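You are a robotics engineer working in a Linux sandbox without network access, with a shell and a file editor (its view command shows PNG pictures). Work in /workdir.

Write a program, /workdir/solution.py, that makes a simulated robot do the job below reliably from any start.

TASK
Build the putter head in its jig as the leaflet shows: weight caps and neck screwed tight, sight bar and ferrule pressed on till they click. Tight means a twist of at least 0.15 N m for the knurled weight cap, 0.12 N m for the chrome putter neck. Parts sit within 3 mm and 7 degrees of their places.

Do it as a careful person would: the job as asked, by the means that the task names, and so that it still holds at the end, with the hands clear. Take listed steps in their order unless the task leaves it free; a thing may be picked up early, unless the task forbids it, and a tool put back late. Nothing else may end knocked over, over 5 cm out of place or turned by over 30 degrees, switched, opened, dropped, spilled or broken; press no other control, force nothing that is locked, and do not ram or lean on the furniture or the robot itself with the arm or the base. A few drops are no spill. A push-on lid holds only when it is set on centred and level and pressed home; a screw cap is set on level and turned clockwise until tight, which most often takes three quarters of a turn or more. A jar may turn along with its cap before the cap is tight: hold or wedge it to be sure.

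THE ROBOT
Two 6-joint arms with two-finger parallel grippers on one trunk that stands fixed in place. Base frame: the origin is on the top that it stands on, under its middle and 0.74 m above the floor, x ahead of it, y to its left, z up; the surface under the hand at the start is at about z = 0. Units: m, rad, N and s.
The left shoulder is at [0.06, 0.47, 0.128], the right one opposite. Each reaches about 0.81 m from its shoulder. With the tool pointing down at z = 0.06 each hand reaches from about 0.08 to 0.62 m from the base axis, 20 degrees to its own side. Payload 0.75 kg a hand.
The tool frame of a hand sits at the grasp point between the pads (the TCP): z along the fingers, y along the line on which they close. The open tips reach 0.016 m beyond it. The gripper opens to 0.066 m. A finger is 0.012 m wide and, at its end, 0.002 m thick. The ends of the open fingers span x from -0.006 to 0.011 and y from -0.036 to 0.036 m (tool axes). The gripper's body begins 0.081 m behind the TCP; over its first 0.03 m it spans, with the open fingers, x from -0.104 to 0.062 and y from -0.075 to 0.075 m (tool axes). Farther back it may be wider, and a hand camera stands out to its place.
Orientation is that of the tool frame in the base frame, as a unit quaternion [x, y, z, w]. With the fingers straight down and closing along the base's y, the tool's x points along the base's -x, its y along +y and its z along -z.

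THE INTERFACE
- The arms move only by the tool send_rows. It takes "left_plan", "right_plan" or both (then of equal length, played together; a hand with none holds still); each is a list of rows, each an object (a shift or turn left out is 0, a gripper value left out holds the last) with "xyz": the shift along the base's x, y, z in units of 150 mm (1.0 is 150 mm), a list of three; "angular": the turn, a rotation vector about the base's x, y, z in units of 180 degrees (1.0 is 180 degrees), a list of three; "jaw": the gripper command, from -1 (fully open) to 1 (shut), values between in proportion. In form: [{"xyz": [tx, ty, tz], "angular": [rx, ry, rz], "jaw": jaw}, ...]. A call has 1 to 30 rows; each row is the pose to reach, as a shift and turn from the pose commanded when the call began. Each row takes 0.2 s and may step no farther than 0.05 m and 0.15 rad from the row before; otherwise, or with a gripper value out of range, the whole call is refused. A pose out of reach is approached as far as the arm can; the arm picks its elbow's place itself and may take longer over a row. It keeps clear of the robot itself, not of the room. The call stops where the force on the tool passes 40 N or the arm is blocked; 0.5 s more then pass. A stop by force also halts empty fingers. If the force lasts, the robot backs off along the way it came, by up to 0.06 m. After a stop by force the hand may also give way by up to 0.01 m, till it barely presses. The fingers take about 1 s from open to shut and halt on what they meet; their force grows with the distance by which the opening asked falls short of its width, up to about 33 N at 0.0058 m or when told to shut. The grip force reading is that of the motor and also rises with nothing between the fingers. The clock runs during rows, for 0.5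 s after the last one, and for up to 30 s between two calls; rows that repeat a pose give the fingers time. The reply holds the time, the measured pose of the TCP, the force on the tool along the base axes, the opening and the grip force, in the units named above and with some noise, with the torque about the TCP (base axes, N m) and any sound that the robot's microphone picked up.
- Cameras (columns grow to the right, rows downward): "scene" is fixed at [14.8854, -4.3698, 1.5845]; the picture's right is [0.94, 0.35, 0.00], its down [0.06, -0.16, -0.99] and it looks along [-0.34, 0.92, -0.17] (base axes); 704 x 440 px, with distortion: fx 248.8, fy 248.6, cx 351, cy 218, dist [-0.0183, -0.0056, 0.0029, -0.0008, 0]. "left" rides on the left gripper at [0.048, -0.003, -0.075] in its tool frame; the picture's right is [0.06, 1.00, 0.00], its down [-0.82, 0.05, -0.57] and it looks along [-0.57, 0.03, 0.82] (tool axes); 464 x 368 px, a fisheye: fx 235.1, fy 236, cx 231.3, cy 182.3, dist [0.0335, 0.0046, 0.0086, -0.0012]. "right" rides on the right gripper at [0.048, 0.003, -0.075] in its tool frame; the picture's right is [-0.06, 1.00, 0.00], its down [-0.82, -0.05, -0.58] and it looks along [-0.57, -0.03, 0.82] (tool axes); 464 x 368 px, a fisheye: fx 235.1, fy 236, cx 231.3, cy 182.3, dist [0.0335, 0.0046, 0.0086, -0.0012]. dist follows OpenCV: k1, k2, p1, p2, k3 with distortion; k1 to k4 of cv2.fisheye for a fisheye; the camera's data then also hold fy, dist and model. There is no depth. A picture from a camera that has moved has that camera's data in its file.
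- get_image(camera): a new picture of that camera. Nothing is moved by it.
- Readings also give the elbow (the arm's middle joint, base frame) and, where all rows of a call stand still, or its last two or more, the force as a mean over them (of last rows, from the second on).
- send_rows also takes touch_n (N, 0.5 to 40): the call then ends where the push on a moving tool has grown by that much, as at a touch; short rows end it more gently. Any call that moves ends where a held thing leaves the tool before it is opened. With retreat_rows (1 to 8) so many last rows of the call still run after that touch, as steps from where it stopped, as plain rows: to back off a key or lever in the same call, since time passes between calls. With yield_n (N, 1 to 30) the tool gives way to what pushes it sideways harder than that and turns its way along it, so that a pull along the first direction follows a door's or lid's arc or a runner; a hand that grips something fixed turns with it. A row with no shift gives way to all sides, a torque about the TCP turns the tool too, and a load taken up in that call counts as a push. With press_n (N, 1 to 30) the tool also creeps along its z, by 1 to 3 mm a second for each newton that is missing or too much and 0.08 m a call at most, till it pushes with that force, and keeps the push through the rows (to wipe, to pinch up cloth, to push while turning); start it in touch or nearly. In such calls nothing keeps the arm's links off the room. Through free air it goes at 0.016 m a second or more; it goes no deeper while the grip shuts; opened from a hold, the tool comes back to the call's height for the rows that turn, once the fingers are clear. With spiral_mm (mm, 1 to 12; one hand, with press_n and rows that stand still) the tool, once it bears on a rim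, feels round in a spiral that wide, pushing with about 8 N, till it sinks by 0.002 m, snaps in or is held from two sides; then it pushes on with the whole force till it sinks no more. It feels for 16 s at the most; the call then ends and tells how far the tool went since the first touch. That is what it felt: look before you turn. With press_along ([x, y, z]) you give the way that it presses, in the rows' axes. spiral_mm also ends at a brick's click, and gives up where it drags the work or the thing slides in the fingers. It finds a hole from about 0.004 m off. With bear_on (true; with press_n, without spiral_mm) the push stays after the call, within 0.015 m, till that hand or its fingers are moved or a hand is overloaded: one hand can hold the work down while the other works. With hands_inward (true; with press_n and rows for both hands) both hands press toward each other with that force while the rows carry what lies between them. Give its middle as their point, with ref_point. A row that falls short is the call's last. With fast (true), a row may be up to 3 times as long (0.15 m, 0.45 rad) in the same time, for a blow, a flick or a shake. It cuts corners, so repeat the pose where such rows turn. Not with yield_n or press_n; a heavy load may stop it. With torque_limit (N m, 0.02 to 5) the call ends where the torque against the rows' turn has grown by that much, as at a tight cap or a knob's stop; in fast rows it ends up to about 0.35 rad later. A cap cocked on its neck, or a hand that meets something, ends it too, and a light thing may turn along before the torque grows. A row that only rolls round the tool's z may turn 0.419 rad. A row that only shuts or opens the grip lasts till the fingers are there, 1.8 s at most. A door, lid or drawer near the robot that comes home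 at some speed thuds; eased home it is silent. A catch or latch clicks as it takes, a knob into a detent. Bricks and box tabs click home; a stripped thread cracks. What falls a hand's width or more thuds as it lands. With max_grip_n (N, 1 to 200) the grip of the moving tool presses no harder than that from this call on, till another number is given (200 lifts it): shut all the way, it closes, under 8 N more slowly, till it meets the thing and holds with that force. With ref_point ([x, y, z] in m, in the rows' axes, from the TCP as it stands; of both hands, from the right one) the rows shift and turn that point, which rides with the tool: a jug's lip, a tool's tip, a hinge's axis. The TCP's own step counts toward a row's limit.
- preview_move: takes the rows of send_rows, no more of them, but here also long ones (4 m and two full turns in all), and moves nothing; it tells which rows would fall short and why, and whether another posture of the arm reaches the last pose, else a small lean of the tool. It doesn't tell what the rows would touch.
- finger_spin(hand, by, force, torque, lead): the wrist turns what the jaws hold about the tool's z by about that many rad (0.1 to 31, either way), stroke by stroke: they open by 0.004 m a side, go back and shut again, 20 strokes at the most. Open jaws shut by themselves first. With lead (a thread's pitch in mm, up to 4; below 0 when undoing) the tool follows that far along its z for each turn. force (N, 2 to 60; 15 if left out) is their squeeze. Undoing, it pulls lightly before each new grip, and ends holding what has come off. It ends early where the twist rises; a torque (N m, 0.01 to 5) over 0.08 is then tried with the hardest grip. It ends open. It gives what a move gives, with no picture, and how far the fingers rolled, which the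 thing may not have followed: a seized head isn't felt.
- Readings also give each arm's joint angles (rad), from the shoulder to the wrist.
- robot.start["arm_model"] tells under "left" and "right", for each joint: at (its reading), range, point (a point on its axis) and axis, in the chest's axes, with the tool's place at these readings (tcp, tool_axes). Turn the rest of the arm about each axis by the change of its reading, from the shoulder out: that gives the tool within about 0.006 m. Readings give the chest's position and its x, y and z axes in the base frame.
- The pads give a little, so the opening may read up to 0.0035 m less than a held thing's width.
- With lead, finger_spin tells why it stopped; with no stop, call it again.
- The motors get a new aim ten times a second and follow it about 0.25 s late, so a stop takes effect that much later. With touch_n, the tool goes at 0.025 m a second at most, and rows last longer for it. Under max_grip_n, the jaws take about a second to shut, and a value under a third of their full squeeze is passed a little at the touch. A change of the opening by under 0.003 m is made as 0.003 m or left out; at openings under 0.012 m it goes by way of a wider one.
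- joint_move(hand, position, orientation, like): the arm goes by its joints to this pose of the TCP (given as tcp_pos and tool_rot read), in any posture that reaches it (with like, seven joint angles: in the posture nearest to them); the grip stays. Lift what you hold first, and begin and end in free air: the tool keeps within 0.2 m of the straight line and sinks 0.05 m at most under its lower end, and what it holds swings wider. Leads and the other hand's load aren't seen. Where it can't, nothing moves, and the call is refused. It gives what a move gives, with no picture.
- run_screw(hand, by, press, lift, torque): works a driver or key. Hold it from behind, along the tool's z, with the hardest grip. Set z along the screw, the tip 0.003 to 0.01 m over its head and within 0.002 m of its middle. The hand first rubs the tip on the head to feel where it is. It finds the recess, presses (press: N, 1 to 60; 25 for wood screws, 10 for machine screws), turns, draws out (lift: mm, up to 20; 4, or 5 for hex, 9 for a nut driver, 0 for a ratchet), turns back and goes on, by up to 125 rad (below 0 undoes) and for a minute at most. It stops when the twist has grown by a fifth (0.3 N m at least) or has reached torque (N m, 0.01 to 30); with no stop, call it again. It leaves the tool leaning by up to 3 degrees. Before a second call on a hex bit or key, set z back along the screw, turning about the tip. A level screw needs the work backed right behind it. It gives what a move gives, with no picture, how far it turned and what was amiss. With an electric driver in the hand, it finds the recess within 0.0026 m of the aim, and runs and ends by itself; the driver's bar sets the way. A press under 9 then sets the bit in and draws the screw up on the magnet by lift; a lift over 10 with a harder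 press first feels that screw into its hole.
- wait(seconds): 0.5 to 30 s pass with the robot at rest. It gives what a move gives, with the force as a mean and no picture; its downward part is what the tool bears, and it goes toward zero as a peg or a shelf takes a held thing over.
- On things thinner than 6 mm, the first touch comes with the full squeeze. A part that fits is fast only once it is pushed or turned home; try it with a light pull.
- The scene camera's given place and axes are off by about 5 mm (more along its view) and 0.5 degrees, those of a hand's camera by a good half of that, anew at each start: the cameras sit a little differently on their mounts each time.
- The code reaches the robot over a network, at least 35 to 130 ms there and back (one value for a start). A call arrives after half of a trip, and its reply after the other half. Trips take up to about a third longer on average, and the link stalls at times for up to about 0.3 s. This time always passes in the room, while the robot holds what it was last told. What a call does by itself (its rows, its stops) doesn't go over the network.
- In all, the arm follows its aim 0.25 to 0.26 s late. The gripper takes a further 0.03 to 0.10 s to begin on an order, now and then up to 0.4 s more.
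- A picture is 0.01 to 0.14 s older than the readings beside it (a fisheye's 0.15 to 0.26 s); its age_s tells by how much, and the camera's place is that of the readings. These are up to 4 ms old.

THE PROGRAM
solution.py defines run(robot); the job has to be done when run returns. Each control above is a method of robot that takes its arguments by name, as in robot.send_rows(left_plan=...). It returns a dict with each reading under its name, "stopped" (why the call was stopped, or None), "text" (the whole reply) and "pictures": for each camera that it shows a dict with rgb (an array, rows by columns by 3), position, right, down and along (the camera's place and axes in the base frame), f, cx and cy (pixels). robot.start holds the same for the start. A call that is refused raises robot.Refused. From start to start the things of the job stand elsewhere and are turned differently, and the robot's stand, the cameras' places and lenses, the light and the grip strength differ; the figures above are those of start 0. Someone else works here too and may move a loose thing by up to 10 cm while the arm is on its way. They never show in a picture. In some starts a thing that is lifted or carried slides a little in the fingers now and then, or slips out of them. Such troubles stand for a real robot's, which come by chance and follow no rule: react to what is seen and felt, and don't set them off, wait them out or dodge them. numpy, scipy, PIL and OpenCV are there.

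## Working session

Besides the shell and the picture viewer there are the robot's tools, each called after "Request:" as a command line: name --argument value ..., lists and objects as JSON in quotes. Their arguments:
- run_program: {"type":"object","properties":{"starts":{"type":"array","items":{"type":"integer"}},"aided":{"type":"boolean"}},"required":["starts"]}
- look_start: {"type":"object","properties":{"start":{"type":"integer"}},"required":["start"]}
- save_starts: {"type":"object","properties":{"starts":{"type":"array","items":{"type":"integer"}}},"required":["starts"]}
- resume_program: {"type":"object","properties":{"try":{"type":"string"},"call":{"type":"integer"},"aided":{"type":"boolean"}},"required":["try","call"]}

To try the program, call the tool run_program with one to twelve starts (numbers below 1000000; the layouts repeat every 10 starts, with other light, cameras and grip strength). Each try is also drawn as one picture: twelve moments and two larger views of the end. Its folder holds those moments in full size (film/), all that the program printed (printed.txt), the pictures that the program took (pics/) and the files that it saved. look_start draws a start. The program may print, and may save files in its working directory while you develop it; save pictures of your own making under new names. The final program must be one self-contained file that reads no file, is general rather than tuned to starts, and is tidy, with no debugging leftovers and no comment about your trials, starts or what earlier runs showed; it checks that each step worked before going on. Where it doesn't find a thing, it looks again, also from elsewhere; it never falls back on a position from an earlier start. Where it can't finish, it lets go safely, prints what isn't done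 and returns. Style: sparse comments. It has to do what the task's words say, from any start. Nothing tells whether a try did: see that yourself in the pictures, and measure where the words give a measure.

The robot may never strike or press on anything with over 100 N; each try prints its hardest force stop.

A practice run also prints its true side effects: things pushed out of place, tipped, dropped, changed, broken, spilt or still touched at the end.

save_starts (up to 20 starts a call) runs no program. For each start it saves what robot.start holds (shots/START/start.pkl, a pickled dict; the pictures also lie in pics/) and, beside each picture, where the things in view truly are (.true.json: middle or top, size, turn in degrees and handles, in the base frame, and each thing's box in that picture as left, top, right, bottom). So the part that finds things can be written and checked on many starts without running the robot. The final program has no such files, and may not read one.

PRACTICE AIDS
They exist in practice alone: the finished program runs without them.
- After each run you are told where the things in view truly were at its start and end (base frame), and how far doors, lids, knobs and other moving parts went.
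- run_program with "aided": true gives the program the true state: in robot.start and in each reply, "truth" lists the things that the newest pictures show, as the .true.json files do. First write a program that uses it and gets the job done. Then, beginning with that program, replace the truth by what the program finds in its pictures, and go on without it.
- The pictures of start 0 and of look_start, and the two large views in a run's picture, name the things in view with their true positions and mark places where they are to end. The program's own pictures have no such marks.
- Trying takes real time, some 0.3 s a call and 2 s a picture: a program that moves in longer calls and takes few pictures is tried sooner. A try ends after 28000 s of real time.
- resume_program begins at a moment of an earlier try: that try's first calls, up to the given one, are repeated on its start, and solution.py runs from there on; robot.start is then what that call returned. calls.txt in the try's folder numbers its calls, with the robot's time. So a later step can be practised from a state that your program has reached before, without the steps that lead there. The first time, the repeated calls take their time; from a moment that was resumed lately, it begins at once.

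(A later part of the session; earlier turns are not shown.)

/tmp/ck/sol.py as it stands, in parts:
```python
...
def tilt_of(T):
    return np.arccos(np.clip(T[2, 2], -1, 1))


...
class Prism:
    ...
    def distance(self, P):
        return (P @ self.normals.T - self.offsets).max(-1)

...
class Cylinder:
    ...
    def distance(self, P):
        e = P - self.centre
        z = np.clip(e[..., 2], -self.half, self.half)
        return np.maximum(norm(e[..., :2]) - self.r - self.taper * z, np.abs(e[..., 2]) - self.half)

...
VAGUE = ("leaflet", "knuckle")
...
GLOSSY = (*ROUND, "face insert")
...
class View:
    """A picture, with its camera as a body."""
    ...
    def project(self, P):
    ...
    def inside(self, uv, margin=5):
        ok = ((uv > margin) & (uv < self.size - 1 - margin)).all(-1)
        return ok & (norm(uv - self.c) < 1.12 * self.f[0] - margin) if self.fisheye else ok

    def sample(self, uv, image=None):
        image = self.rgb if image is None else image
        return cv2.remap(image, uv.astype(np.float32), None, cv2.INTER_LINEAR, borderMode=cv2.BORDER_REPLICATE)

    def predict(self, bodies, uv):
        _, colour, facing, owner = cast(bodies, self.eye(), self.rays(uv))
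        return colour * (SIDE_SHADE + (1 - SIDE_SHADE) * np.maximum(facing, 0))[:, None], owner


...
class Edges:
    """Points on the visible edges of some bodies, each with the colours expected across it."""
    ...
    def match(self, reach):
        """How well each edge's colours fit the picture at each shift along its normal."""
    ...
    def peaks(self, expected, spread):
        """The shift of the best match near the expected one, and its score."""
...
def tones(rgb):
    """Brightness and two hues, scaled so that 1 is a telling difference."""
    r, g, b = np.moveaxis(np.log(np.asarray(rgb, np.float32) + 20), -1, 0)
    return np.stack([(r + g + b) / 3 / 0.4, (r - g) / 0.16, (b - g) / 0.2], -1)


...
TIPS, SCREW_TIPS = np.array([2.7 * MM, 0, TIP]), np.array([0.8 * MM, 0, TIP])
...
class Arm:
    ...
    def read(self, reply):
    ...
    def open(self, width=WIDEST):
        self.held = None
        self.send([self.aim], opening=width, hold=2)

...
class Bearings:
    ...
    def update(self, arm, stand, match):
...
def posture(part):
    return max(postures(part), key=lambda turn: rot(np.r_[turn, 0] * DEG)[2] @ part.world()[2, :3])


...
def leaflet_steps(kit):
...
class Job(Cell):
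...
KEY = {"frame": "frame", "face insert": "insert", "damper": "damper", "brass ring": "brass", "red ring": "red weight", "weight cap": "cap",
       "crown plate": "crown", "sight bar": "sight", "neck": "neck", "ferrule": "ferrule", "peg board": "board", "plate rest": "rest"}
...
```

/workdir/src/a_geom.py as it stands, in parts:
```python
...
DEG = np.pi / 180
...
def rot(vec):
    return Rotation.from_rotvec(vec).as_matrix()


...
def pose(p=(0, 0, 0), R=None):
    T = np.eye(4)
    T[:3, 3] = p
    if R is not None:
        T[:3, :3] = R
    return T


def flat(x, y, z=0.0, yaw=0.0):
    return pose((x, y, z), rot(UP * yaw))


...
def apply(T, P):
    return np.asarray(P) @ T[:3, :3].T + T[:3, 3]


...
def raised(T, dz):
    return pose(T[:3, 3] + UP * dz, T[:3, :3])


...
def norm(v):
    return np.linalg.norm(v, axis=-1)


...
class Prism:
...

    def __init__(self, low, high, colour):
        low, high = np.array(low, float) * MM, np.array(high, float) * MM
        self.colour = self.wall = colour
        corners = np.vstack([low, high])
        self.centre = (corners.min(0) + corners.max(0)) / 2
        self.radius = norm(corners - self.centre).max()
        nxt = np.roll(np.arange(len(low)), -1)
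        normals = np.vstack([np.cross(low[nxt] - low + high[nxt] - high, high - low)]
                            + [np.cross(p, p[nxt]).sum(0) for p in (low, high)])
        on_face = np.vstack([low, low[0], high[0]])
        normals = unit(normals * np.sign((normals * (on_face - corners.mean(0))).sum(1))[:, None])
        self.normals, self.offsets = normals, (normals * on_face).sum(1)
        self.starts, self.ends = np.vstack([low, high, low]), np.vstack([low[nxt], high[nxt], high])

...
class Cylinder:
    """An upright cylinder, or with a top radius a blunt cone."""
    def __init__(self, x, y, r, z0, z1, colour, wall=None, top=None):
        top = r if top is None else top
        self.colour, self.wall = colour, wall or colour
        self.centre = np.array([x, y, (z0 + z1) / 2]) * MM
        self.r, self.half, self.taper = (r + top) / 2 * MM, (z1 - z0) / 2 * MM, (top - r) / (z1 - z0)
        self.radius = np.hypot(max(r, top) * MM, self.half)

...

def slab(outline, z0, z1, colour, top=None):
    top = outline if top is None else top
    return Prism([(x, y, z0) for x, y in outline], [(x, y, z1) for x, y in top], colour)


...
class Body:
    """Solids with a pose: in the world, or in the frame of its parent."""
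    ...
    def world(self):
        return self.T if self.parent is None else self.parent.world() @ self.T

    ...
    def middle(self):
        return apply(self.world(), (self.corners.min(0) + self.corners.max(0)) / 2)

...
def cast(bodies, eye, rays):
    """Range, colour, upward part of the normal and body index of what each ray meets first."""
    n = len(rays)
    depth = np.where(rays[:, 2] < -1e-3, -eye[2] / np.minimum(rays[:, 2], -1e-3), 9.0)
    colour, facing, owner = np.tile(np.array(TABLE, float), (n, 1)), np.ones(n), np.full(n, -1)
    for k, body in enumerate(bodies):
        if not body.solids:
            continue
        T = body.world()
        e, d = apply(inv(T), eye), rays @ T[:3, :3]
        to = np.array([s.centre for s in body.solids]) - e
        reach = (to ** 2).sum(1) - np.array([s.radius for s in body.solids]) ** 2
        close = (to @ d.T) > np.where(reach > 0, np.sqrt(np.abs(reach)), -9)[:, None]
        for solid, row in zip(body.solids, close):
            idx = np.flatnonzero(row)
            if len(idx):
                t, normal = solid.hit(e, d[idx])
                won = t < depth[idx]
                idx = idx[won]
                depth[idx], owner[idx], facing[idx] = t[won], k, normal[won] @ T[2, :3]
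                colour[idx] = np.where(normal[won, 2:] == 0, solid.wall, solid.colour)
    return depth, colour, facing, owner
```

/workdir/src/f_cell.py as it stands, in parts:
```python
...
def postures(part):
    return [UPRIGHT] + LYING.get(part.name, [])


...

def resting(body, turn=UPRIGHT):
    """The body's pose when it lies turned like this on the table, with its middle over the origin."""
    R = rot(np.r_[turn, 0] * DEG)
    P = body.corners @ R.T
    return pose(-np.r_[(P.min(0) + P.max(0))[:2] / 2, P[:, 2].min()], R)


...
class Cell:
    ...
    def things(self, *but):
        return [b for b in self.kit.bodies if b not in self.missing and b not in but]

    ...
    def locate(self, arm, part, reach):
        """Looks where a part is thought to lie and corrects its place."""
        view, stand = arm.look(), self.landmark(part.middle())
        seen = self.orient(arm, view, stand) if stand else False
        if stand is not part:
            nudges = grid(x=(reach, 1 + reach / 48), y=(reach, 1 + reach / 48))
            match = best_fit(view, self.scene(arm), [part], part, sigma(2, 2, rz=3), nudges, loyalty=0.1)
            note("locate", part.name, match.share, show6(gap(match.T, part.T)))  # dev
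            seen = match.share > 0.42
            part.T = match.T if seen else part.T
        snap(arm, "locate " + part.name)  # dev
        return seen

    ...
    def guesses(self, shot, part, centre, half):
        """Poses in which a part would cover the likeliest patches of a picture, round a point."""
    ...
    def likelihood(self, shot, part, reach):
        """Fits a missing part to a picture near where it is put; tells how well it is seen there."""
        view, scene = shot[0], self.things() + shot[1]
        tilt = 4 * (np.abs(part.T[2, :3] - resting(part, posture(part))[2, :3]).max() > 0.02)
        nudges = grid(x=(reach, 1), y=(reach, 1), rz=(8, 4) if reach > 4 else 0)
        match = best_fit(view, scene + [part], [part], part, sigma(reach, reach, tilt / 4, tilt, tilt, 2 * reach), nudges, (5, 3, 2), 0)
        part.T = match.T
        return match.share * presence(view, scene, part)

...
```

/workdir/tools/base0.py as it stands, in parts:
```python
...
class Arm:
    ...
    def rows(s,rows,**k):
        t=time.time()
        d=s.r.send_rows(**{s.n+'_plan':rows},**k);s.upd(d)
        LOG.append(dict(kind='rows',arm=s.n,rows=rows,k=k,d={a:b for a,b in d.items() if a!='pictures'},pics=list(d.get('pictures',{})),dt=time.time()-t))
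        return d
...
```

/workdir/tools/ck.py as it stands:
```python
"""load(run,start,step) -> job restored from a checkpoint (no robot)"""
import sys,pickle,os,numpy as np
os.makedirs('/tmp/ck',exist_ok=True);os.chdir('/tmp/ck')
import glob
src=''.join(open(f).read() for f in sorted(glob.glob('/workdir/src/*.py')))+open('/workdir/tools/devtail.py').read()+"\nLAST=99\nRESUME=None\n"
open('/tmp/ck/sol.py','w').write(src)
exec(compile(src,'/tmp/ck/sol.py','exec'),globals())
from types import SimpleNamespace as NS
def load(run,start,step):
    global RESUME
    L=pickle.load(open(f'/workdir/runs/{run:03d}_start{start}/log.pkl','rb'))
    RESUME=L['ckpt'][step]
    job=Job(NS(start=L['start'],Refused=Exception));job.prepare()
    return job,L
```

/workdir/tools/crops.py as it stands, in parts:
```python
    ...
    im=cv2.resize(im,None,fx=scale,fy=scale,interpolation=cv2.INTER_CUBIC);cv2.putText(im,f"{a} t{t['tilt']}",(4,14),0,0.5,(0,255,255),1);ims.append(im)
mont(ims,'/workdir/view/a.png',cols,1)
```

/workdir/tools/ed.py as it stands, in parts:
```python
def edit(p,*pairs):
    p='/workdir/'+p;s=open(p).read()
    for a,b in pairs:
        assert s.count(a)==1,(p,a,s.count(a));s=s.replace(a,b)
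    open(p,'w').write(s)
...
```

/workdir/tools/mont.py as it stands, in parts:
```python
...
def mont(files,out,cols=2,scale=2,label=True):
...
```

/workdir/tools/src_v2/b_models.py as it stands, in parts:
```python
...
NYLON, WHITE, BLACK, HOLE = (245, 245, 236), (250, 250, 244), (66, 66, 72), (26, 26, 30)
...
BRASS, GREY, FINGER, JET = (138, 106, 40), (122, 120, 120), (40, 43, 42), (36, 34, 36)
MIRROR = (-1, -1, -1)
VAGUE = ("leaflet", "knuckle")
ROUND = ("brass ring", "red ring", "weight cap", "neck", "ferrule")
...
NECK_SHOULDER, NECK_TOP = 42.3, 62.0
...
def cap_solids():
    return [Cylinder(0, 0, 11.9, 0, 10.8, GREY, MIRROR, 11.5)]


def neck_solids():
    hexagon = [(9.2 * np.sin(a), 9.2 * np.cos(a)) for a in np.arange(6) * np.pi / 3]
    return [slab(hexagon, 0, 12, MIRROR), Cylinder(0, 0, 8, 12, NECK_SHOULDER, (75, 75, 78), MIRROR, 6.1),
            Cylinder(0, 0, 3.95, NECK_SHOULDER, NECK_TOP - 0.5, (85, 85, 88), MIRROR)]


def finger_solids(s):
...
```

```bash
cd /workdir; cat > /tmp/e2.py <<'EOF'
import sys;sys.path.insert(0,'/workdir/tools')
from ed import *
edit('src/a_geom.py',
("    def __init__(self, low, high, colour):","    def __init__(self, low, high, colour, wall=None):"),
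("        self.colour = self.wall = colour\n","        self.colour, self.wall = colour, wall or colour\n"),
("def slab(outline, z0, z1, colour, top=None):","def slab(outline, z0, z1, colour, top=None, wall=None):"),
("for x, y in top], colour)","for x, y in top], colour, wall)"),
("np.where(normal[won, 2:] == 0, solid.wall, solid.colour)","np.where(facing[idx, None] < 0.4, solid.wall, solid.colour)"))
edit('src/b_models.py',
("MIRROR = (-1, -1, -1)","CHROME, MIRROR = (110, 110, 113), (-1, -1, -1)"),
("""[slab(hexagon, 0, 12, MIRROR), Cylinder(0, 0, 8, 12, NECK_SHOULDER, (75, 75, 78), MIRROR, 6.1),
            Cylinder(0, 0, 3.95, NECK_SHOULDER, NECK_TOP - 0.5, (85, 85, 88), MIRROR)]""",
"""[slab(hexagon, 0, 12, CHROME, wall=MIRROR), Cylinder(0, 0, 8, 12, NECK_SHOULDER, CHROME, MIRROR, 6.1),
            Cylinder(0, 0, 3.95, NECK_SHOULDER, NECK_TOP - 0.5, CHROME, MIRROR)]"""),
("GREY, MIRROR, 11.5)]","GREY, MIRROR, 11.5), Cylinder(0, 0, 3.4, -0.05, 1, HOLE)]"))
edit('src/f_cell.py',("def resting(body,","""def respun(part):
    \"\"\"The part's pose; if it is round and on its side, rolled so that it can be tipped about a level axis.\"\"\"
    T, up = part.T, rot(np.r_[postures(part)[-1 if part.name != "weight cap" else 1], 0] * DEG)[2]
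    roll = np.arctan2(T[2, 1], T[2, 0]) - np.arctan2(up[1], up[0])
    return T @ flat(0, 0, 0, roll) if part.name in ROUND and abs(T[2, 2]) < 0.75 else T


def resting(body,"""),
('postures(part)[-1 if part.name != "weight cap" else 1]','(postures(part) * 2)[1]'),
("        view, scene = shot[0], self.things() + shot[1]\n","        view, scene, part.T = shot[0], self.things() + shot[1], respun(part)\n"),
("        part.T = match.T\n        return match.share * pres","        part.T = match.T\n        part.T = respun(part)\n        return match.share * pres"))
EOF
python3 /tmp/e2.py; cat > tools/dfind.py <<'EOF'
"""dfind.py RUN:START ... -> /tmp/df/RUN_START.pkl with fitted hypotheses for every find shot"""
exec(open('/workdir/tools/ck.py').read())
import json,re
def pics(d):
    ns=[int(l.split()[0]) for l in open(d+'/calls.txt') if 'get_image' in l]
    fs=sorted([f for f in glob.glob(d+'/pics/*.png') if int(os.path.basename(f).split('_')[0])>0],key=lambda f:int(os.path.basename(f).split('_')[0]))
    return dict(zip(ns,fs))
def cases(r,st):
    d=f'/workdir/runs/{r:03d}_start{st}';L=pickle.load(open(d+'/log.pkl','rb'));F=pics(d)
    job=Job(NS(start=L['start'],Refused=Exception));kit=job.kit;B=kit.bodies+[kit.leaflet];seats=leaflet_steps(kit)
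    for s in L['snaps']:
        if s['tag']!='shot': continue
        step=max(k for k,c in L['ckpt'].items() if c['call']<=s['n']);seat=seats[step];part=seat.part
        for b,T in zip(B,s['bodies']): b.parent=None;b.T=T.copy()
        job.missing={B[k] for k in L['ckpt'][step]['missing']}|{part}
        pic=json.load(open(F[s['n']][:-4]+'.json'));pic['rgb']=cv2.imread(F[s['n']])[...,::-1].copy()
        H=[]
        for g in (1,-1):
            f,k=finger_solids(g);T=s['tool']@pose((0,g*s['width']/2,0));H+=[Body('finger',f,T),Body('knuckle',k,T)]
        view=View(pic,Body('camera',[],s['tool']@s['cam']))
        c=[t for t in s['truth'] if KEY[part.name] in t['name'] and all(norm(np.array(t['centre'])+[.003,.002,0]-b.middle())>0.008 for b in job.things() if b.name==part.name)]
        yield job,seat,s,(view,H+[kit.leaflet]),c
if __name__=='__main__':
    os.makedirs('/tmp/df',exist_ok=True)
    for a in sys.argv[1:]:
        r,st=map(int,a.split(':'));out={}
        for job,seat,s,shot,c in cases(r,st):
            part=seat.part;centre=apply(s['tool'],TIPS)*[1,1,0];hyp=[]
            hints=[raised(seat.world(),h) for h in (0,seat.entry/2)] if norm(seat.world()[:2,3]-centre[:2])<0.12 else []
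            for k,part.T in enumerate(job.guesses(shot,part,centre,0.16)+hints):
                job.likelihood(shot,part,6);hyp.append(part.T.copy())
            out[s['n']]=hyp
        pickle.dump(out,open(f'/tmp/df/{r}_{st}.pkl','wb'));print(a,len(out),'shots')
EOF
export OMP_NUM_THREADS=1; time ((python3 tools/dfind.py 14:1 14:3 &  python3 tools/dfind.py 14:2 14:4; wait) 2>&1 | tail -12)
```

```text
14:1 60 shots
14:3 47 shots
14:2 95 shots
14:4 60 shots
real	3m1.587s
user	4m52.271s
sys	0m2.291s
```

```bash
cd /workdir; cat > tools/dfeat.py <<'EOF'
__name__='x';exec(open('/workdir/tools/dfind.py').read())
def feats(job,shot,part):
    view,scene=shot[0],job.things()+shot[1]
    e=Edges(view,scene+[part],[part])
    if len(e.local)<5: return None
    e.match(2);shift,score=e.peaks(np.zeros(len(e.uv)),1.0);ok=np.minimum(1,score/0.4)*np.exp(-0.5*(shift/0.9)**2)
    a,b,m=(view.predict(scene,e.uv+s*e.normal)[0] for s in (-2.5,2.5,0))
    old=(norm(a-b)>8)|(norm(a-m)>8)|(m[:,0]<0)
    uv=view.project(apply(part.world(),part.corners));lo,hi=uv.min(0),uv.max(0);pad=0.25*(hi-lo).mean()
    uv=np.stack(np.meshgrid(*np.linspace(lo-pad,hi+pad,48).T),-1).reshape(-1,2)
    colour,owner=view.predict([part]+scene,uv);behind,bo=view.predict(scene,uv);alone=view.predict([part],uv)[1]==0
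    seen=tones(view.sample(uv[None])[0]/view.gain)
    P=apply(part.world(),part.corners*0.8+0.2*part.corners.mean(0));mid=part.middle()[None]
    pen=-min(b.distance(np.vstack([P])).min() for b in job.things())
    return dict(w=e.weight,ok=ok,old=old,colour=colour,mine=(owner==0)&view.inside(uv,1),alone=alone,behind=behind,seen=seen,ins=view.inside(uv,1),pen=pen,cell=np.prod((hi-lo+2*pad)/47),vague=np.isin(bo,[k for k,b in enumerate(scene) if b.name in VAGUE+('finger',)]))
for a in sys.argv[1:]:
    r,st=map(int,a.split(':'));H=pickle.load(open(f'/tmp/df/{r}_{st}.pkl','rb'));out=[]
    for job,seat,s,shot,c in cases(r,st):
        part=seat.part;rows=[]
        for part.T in H[s['n']]:
            f=feats(job,shot,part)
            if f is None: continue
            d=min([(norm(np.array(t['centre'])+[.003,.002,0]-part.middle()),t['tilt']) for t in c],default=(9,0))
            f.update(T=part.T.copy(),dist=d[0],ttilt=d[1],tilt=tilt_of(part.T)/DEG,posture=posture(part),mid=part.middle());rows.append(f)
        out.append(dict(id=f"{a}:{s['n']}",name=part.name,truth=c,rows=rows))
    pickle.dump(out,open(f'/tmp/df/{r}_{st}_f.pkl','wb'))
EOF
export OMP_NUM_THREADS=1; time ((python3 tools/dfeat.py 14:1 14:3 &  python3 tools/dfeat.py 14:2 14:4; wait) 2>&1 | tail -12)
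cat > tools/dscore.py <<'EOF'
exec(open('/workdir/tools/ck.py').read())
D=sum((pickle.load(open(f,'rb')) for f in sorted(glob.glob('/tmp/df/*_f.pkl'))),[])
def good(c,f):
    fold=lambda t:min(t,180-t)
    return f['dist']<0.0065 and abs(fold(f['tilt'])-fold(f['ttilt']))<30
def old(c,f):
    m=f['mine']
    if m.sum()<20: return 0
    seen,behind,colour=f['seen'][m],f['behind'][m],f['colour'][m]
    absent=np.where(behind[:,0]<0,1.5,norm(seen-tones(np.abs(behind))));there=np.where(colour[:,0]<0,1.0,np.minimum(norm(seen-tones(np.abs(colour))),5))
    return f['w']@f['ok']/(f['w'].sum()+3)*np.mean(1/(1+np.exp(np.clip(2*(there-np.minimum(absent,4.5)),-9,9))))
def report(score,verbose=0):
    R={}
    for c in D:
        s=[(score(c,f),good(c,f),k) for k,f in enumerate(c['rows'])]
        pos=max([x for x in s if x[1]],default=(None,));far=max([x for x in s if c['rows'][x[2]]['dist']>0.02],default=(0,0,0));near=max([x for x in s if not x[1] and c['rows'][x[2]]['dist']<=0.02],default=(0,0,0))
        R.setdefault(c['name'],[]).append((pos[0],far[0],near[0],c['id'],bool(c['truth'])))
    for n,r in R.items():
        p=np.array([x[0] for x in r if x[0] is not None]);f=np.array([x[1] for x in r])
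        print('%-12s n=%d/%d/%d pos'%(n,len(p),sum(x[4] for x in r),len(r)),np.percentile(p,[0,10,25,50]),'far',np.sort(f)[::-1][:5],'lost to far',sum(x[0] is not None and x[1]>x[0] for x in r),'to near',sum(x[0] is not None and x[2]>x[0] for x in r))
        if verbose: print('   low',[(x[3],round(x[0],2)) for x in sorted([x for x in r if x[0] is not None])[:3]],'high',[(x[3],round(x[1],2)) for x in sorted(r,key=lambda x:-x[1])[:3]])
EOF
cat > /tmp/t3.py <<'EOF'
exec(open('/workdir/tools/dscore.py').read())
report(old)
def new(c,f,bw=0.5,off=0.5,ow=0.3):
    m=f['mine']&(f['colour'][:,0]>=0)
    if m.sum()<20: return 0
    seen,behind,colour=f['seen'][m],f['behind'][m],f['colour'][m]
    k=np.array([bw if c['name'] in GLOSSY else 1,1,1])
    absent=np.where(behind[:,0]<0,0.5,norm((seen-tones(np.abs(behind)))));there=norm((seen-tones(colour))*k)
    p=np.mean(1/(1+np.exp(np.clip(2*(np.minimum(there,4.5)+off-np.minimum(absent,4.5)),-9,9))))
    w=f['w']*np.where(f['old'],ow,1)
    return (w*~f['old'])@f['ok']/(w.sum()+3)*p*(f['pen']<0.002)
print();report(new,1)
EOF
python3 /tmp/t3.py
```

```text
frame        n=7/10/10 pos [0.36 0.4  0.46 0.49] far [0.12 0.08 0.06 0.05 0.05] lost to far 0 to near 1
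damper       n=9/31/31 pos [0.77 0.78 0.79 0.83] far [0.54 0.02 0.   0.   0.  ] lost to far 0 to near 0
brass ring   n=18/20/20 pos [0.24 0.28 0.49 0.67] far [0.67 0.55 0.35 0.18 0.04] lost to far 0 to near 4
red ring     n=26/34/34 pos [0.29 0.63 0.66 0.71] far [0.66 0.65 0.52 0.26 0.26] lost to far 0 to near 0
weight cap   n=81/91/91 pos [0.21 0.28 0.37 0.45] far [0.59 0.48 0.39 0.37 0.37] lost to far 2 to near 1
crown plate  n=7/12/12 pos [0.63 0.67 0.74 0.8 ] far [0.17 0.12 0.11 0.09 0.09] lost to far 0 to near 0
sight bar    n=8/8/8 pos [0.47 0.55 0.61 0.73] far [0.17 0.08 0.07 0.   0.  ] lost to far 0 to near 0
neck         n=14/22/22 pos [0.25 0.29 0.31 0.35] far [0.41 0.35 0.3  0.3  0.28] lost to far 0 to near 2
ferrule      n=22/34/34 pos [0.57 0.61 0.63 0.66] far [0.43 0.37 0.37 0.36 0.35] lost to far 0 to near 0

frame        n=7/10/10 pos [0.35 0.37 0.41 0.47] far [0.06 0.05 0.05 0.04 0.04] lost to far 0 to near 0
   low [('14:3:23', np.float64(0.35)), ('14:4:21', np.float64(0.39)), ('14:2:24', np.float64(0.43))] high [('14:1:35', np.float64(0.06)), ('14:2:21', np.float64(0.05)), ('14:3:23', np.float64(0.05))]
damper       n=9/31/31 pos [0.75 0.76 0.76 0.79] far [0.54 0.   0.   0.   0.  ] lost to far 0 to near 0
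   low [('14:2:177', np.float64(0.75)), ('14:3:75', np.float64(0.76)), ('14:3:78', np.float64(0.76))] high [('14:4:100', np.float64(0.54)), ('14:3:72', np.float64(0.0)), ('14:2:159', np.float64(0.0))]
brass ring   n=18/20/20 pos [0.16 0.2  0.51 0.62] far [0.66 0.55 0.21 0.05 0.  ] lost to far 0 to near 4
   low [('14:4:283', np.float64(0.16)), ('14:4:280', np.float64(0.17)), ('14:4:293', np.float64(0.22))] high [('14:1:167', np.float64(0.66)), ('14:1:164', np.float64(0.55)), ('14:4:235', np.float64(0.21))]
red ring     n=26/34/34 pos [0.26 0.61 0.63 0.65] far [0.64 0.62 0.23 0.07 0.04] lost to far 0 to near 0
   low [('14:3:428', np.float64(0.26)), ('14:3:431', np.float64(0.39)), ('14:1:303', np.float64(0.59))] high [('14:2:374', np.float64(0.64)), ('14:2:371', np.float64(0.62)), ('14:1:480', np.float64(0.23))]
weight cap   n=81/91/91 pos [0.21 0.29 0.36 0.42] far [0.37 0.37 0.28 0.26 0.25] lost to far 0 to near 0
   low [('14:4:606', np.float64(0.21)), ('14:4:449', np.float64(0.22)), ('14:3:773', np.float64(0.24))] high [('14:3:726', np.float64(0.37)), ('14:4:624', np.float64(0.37)), ('14:3:781', np.float64(0.28))]
crown plate  n=7/12/12 pos [0.58 0.61 0.69 0.75] far [0.15 0.11 0.09 0.08 0.08] lost to far 0 to near 0
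   low [('14:2:981', np.float64(0.58)), ('14:1:970', np.float64(0.64)), ('14:2:984', np.float64(0.74))] high [('14:1:967', np.float64(0.15)), ('14:2:1018', np.float64(0.11)), ('14:2:1015', np.float64(0.09))]
sight bar    n=8/8/8 pos [0.46 0.51 0.58 0.7 ] far [0.17 0.08 0.06 0.   0.  ] lost to far 0 to near 0
   low [('14:4:1106', np.float64(0.46)), ('14:4:1109', np.float64(0.53)), ('14:3:1062', np.float64(0.6))] high [('14:1:1074', np.float64(0.17)), ('14:4:1109', np.float64(0.08)), ('14:4:1106', np.float64(0.06))]
neck         n=14/22/22 pos [0.26 0.28 0.31 0.34] far [0.31 0.28 0.27 0.27 0.25] lost to far 0 to near 1
   low [('14:2:1155', np.float64(0.26)), ('14:1:1272', np.float64(0.26)), ('14:1:1167', np.float64(0.31))] high [('14:3:1096', np.float64(0.31)), ('14:1:1164', np.float64(0.28)), ('14:1:1141', np.float64(0.27))]
ferrule      n=22/34/34 pos [0.55 0.58 0.61 0.63] far [0.31 0.25 0.25 0.25 0.23] lost to far 0 to near 0
   low [('14:1:1490', np.float64(0.55)), ('14:2:1327', np.float64(0.58)), ('14:2:1353', np.float64(0.58))] high [('14:4:1186', np.float64(0.31)), ('14:4:1199', np.float64(0.25)), ('14:2:1353', np.float64(0.25))]
real	0m23.029s
user	0m36.441s
sys	0m0.572s
```

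```bash
cd /workdir; cat > tools/dshow.py <<'EOF'
def showcases(items,score,cols=6,size=90,scale=3):
    """items: (id, 'pos'|'far'|'near'|'best')"""
    import json
    sys.path.insert(0,'/workdir/tools');from mont import mont
    g={'__name__':'x'};exec(open('/workdir/tools/dfind.py').read(),g);ims={}
    for run in {i.rsplit(':',1)[0] for i,_ in items}:
        for job,seat,s,shot,c in g['cases'](*map(int,run.split(':'))):
            for i,kind in items:
                if i!=f"{run}:{s['n']}": continue
                c=[c for c in D if c['id']==i][0]
                rows=[f for f in c['rows'] if kind=='best' or (good(c,f) if kind=='pos' else f['dist']>0.02 if kind=='far' else not good(c,f) and f['dist']<=0.02)]
                f=max(rows,key=lambda f:score(c,f));part=seat.part;part.T=f['T'];v=shot[0]
                e=g['Edges'](v,job.things()+shot[1]+[part],[part]);e.match(2);uv0=v.project(part.middle()).astype(int)-size//2
                im=np.pad(((v.rgb/255)**0.7*255).astype(np.uint8),((size,size),(size,size),(0,0)))[uv0[1]+size:uv0[1]+2*size,uv0[0]+size:uv0[0]+2*size,::-1]
                im=cv2.resize(im,None,fx=scale,fy=scale,interpolation=cv2.INTER_CUBIC).copy()
                for p,ok in zip((e.uv-uv0+0.5)*scale,f['ok'] if len(f['ok'])==len(e.uv) else np.ones(len(e.uv))): cv2.circle(im,(int(p[0]),int(p[1])),1,(0,255,0) if ok>.5 else (255,0,255),-1)
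                cv2.putText(im,f"{i} {kind} {score(c,f):.2f}",(4,14),0,0.5,(0,255,255),1);ims[i,kind]=im
    mont([ims[k] for k in items],'/workdir/view/a.png',cols,1)
EOF
cat >> /tmp/t3.py <<'EOF'
exec(open('/workdir/tools/dshow.py').read())
showcases([(i,'pos') for i in '14:4:606 14:4:449 14:3:773 14:2:1155 14:1:1272 14:1:1167 14:4:283 14:3:428'.split()]+[(i,'far') for i in '14:3:726 14:4:624 14:3:781 14:3:1096 14:1:1164 14:1:1141 14:4:1186 14:4:1199 14:1:480 14:4:235'.split()],new,6,84,3)
EOF
python3 /tmp/t3.py >/dev/null
```

```text
(no output)
```

View /workdir/view/a.png

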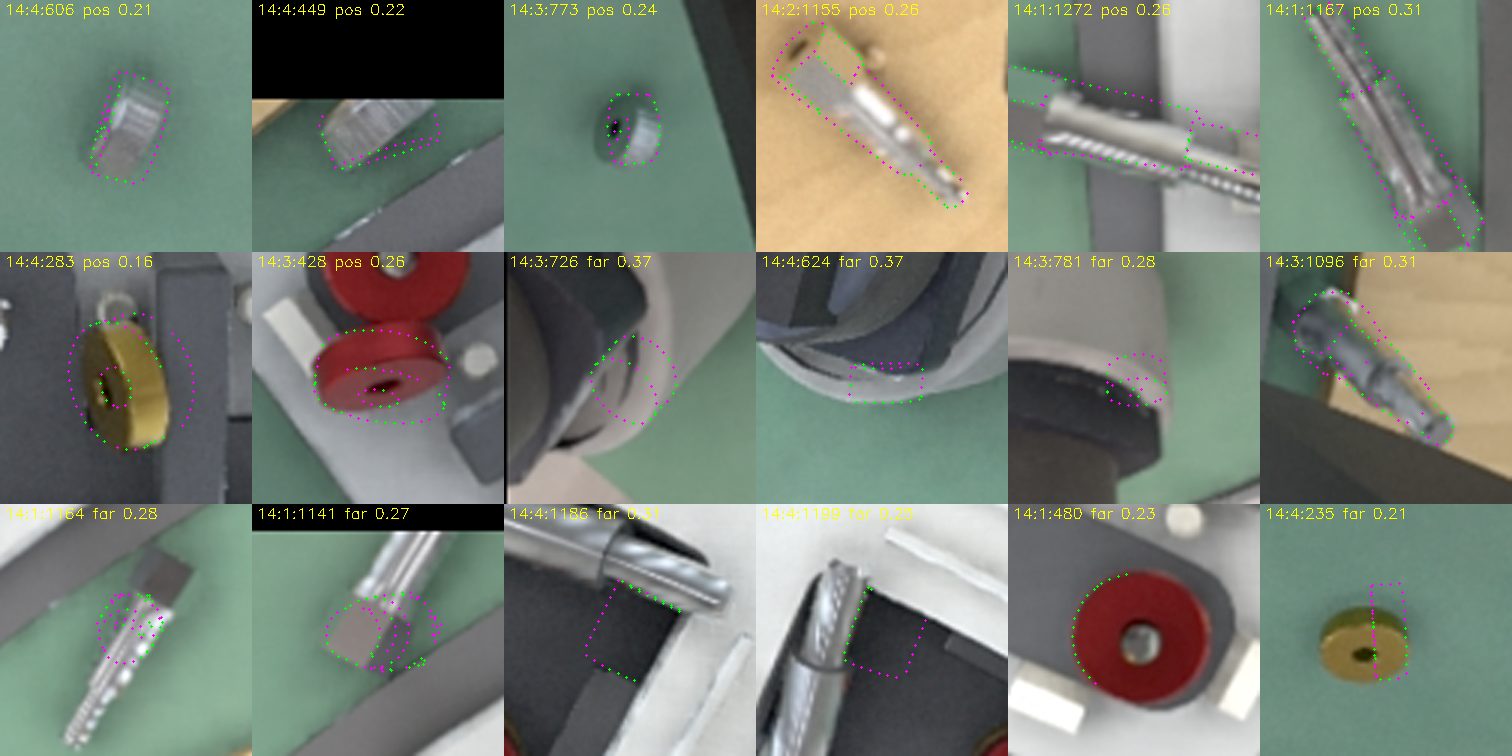

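```bash
cd /workdir && ls && wc -l src/*.py && ls tools runs | head -120
```

```text
pics
runs
shots
solution.py
src
start0
tools
view
  239 src/a_geom.py
  105 src/b_models.py
  264 src/c_see.py
  167 src/d_find.py
  348 src/e_arm.py
  430 src/f_cell.py
  401 src/g_job.py
 1954 total
runs:
002_start1
004_start6
005_start6
006_start6
007_start6
008_start6
009_start6
010_start3
010_start4
011_start1
011_start2
011_start3
011_start5
011_start7
011_start8
012_start1
012_start15
012_start17
012_start2
012_start3
012_start4
012_start6
012_start9
013_start1
013_start10
013_start15
013_start17
013_start20
013_start22
013_start25
013_start29
013_start3
013_start4
013_start6
013_start8
014_start1
014_start2
014_start3
014_start4

tools:
ba.py
base0.py
build.py
c1.pkl
c2.pkl
c3.pkl
calib1.py
calib2.py
calib3.py
calib4.py
ck.py
crop.py
crops.py
d_kin_old.py
dev.py
devtail.py
dfeat.py
dfind.py
dig.py
dscore.py
dshow.py
ed.py
fake.py
jlog.py
mont.py
pmodels.py
ptwist.py
slides.py
snaps.py
src_v1
src_v2
stack.py
tfind.py
thold.py
thold2.py
tlead.py
tparts.py
tstiff.py
x1.py
x2.py
x3.py
x_drop.py
```

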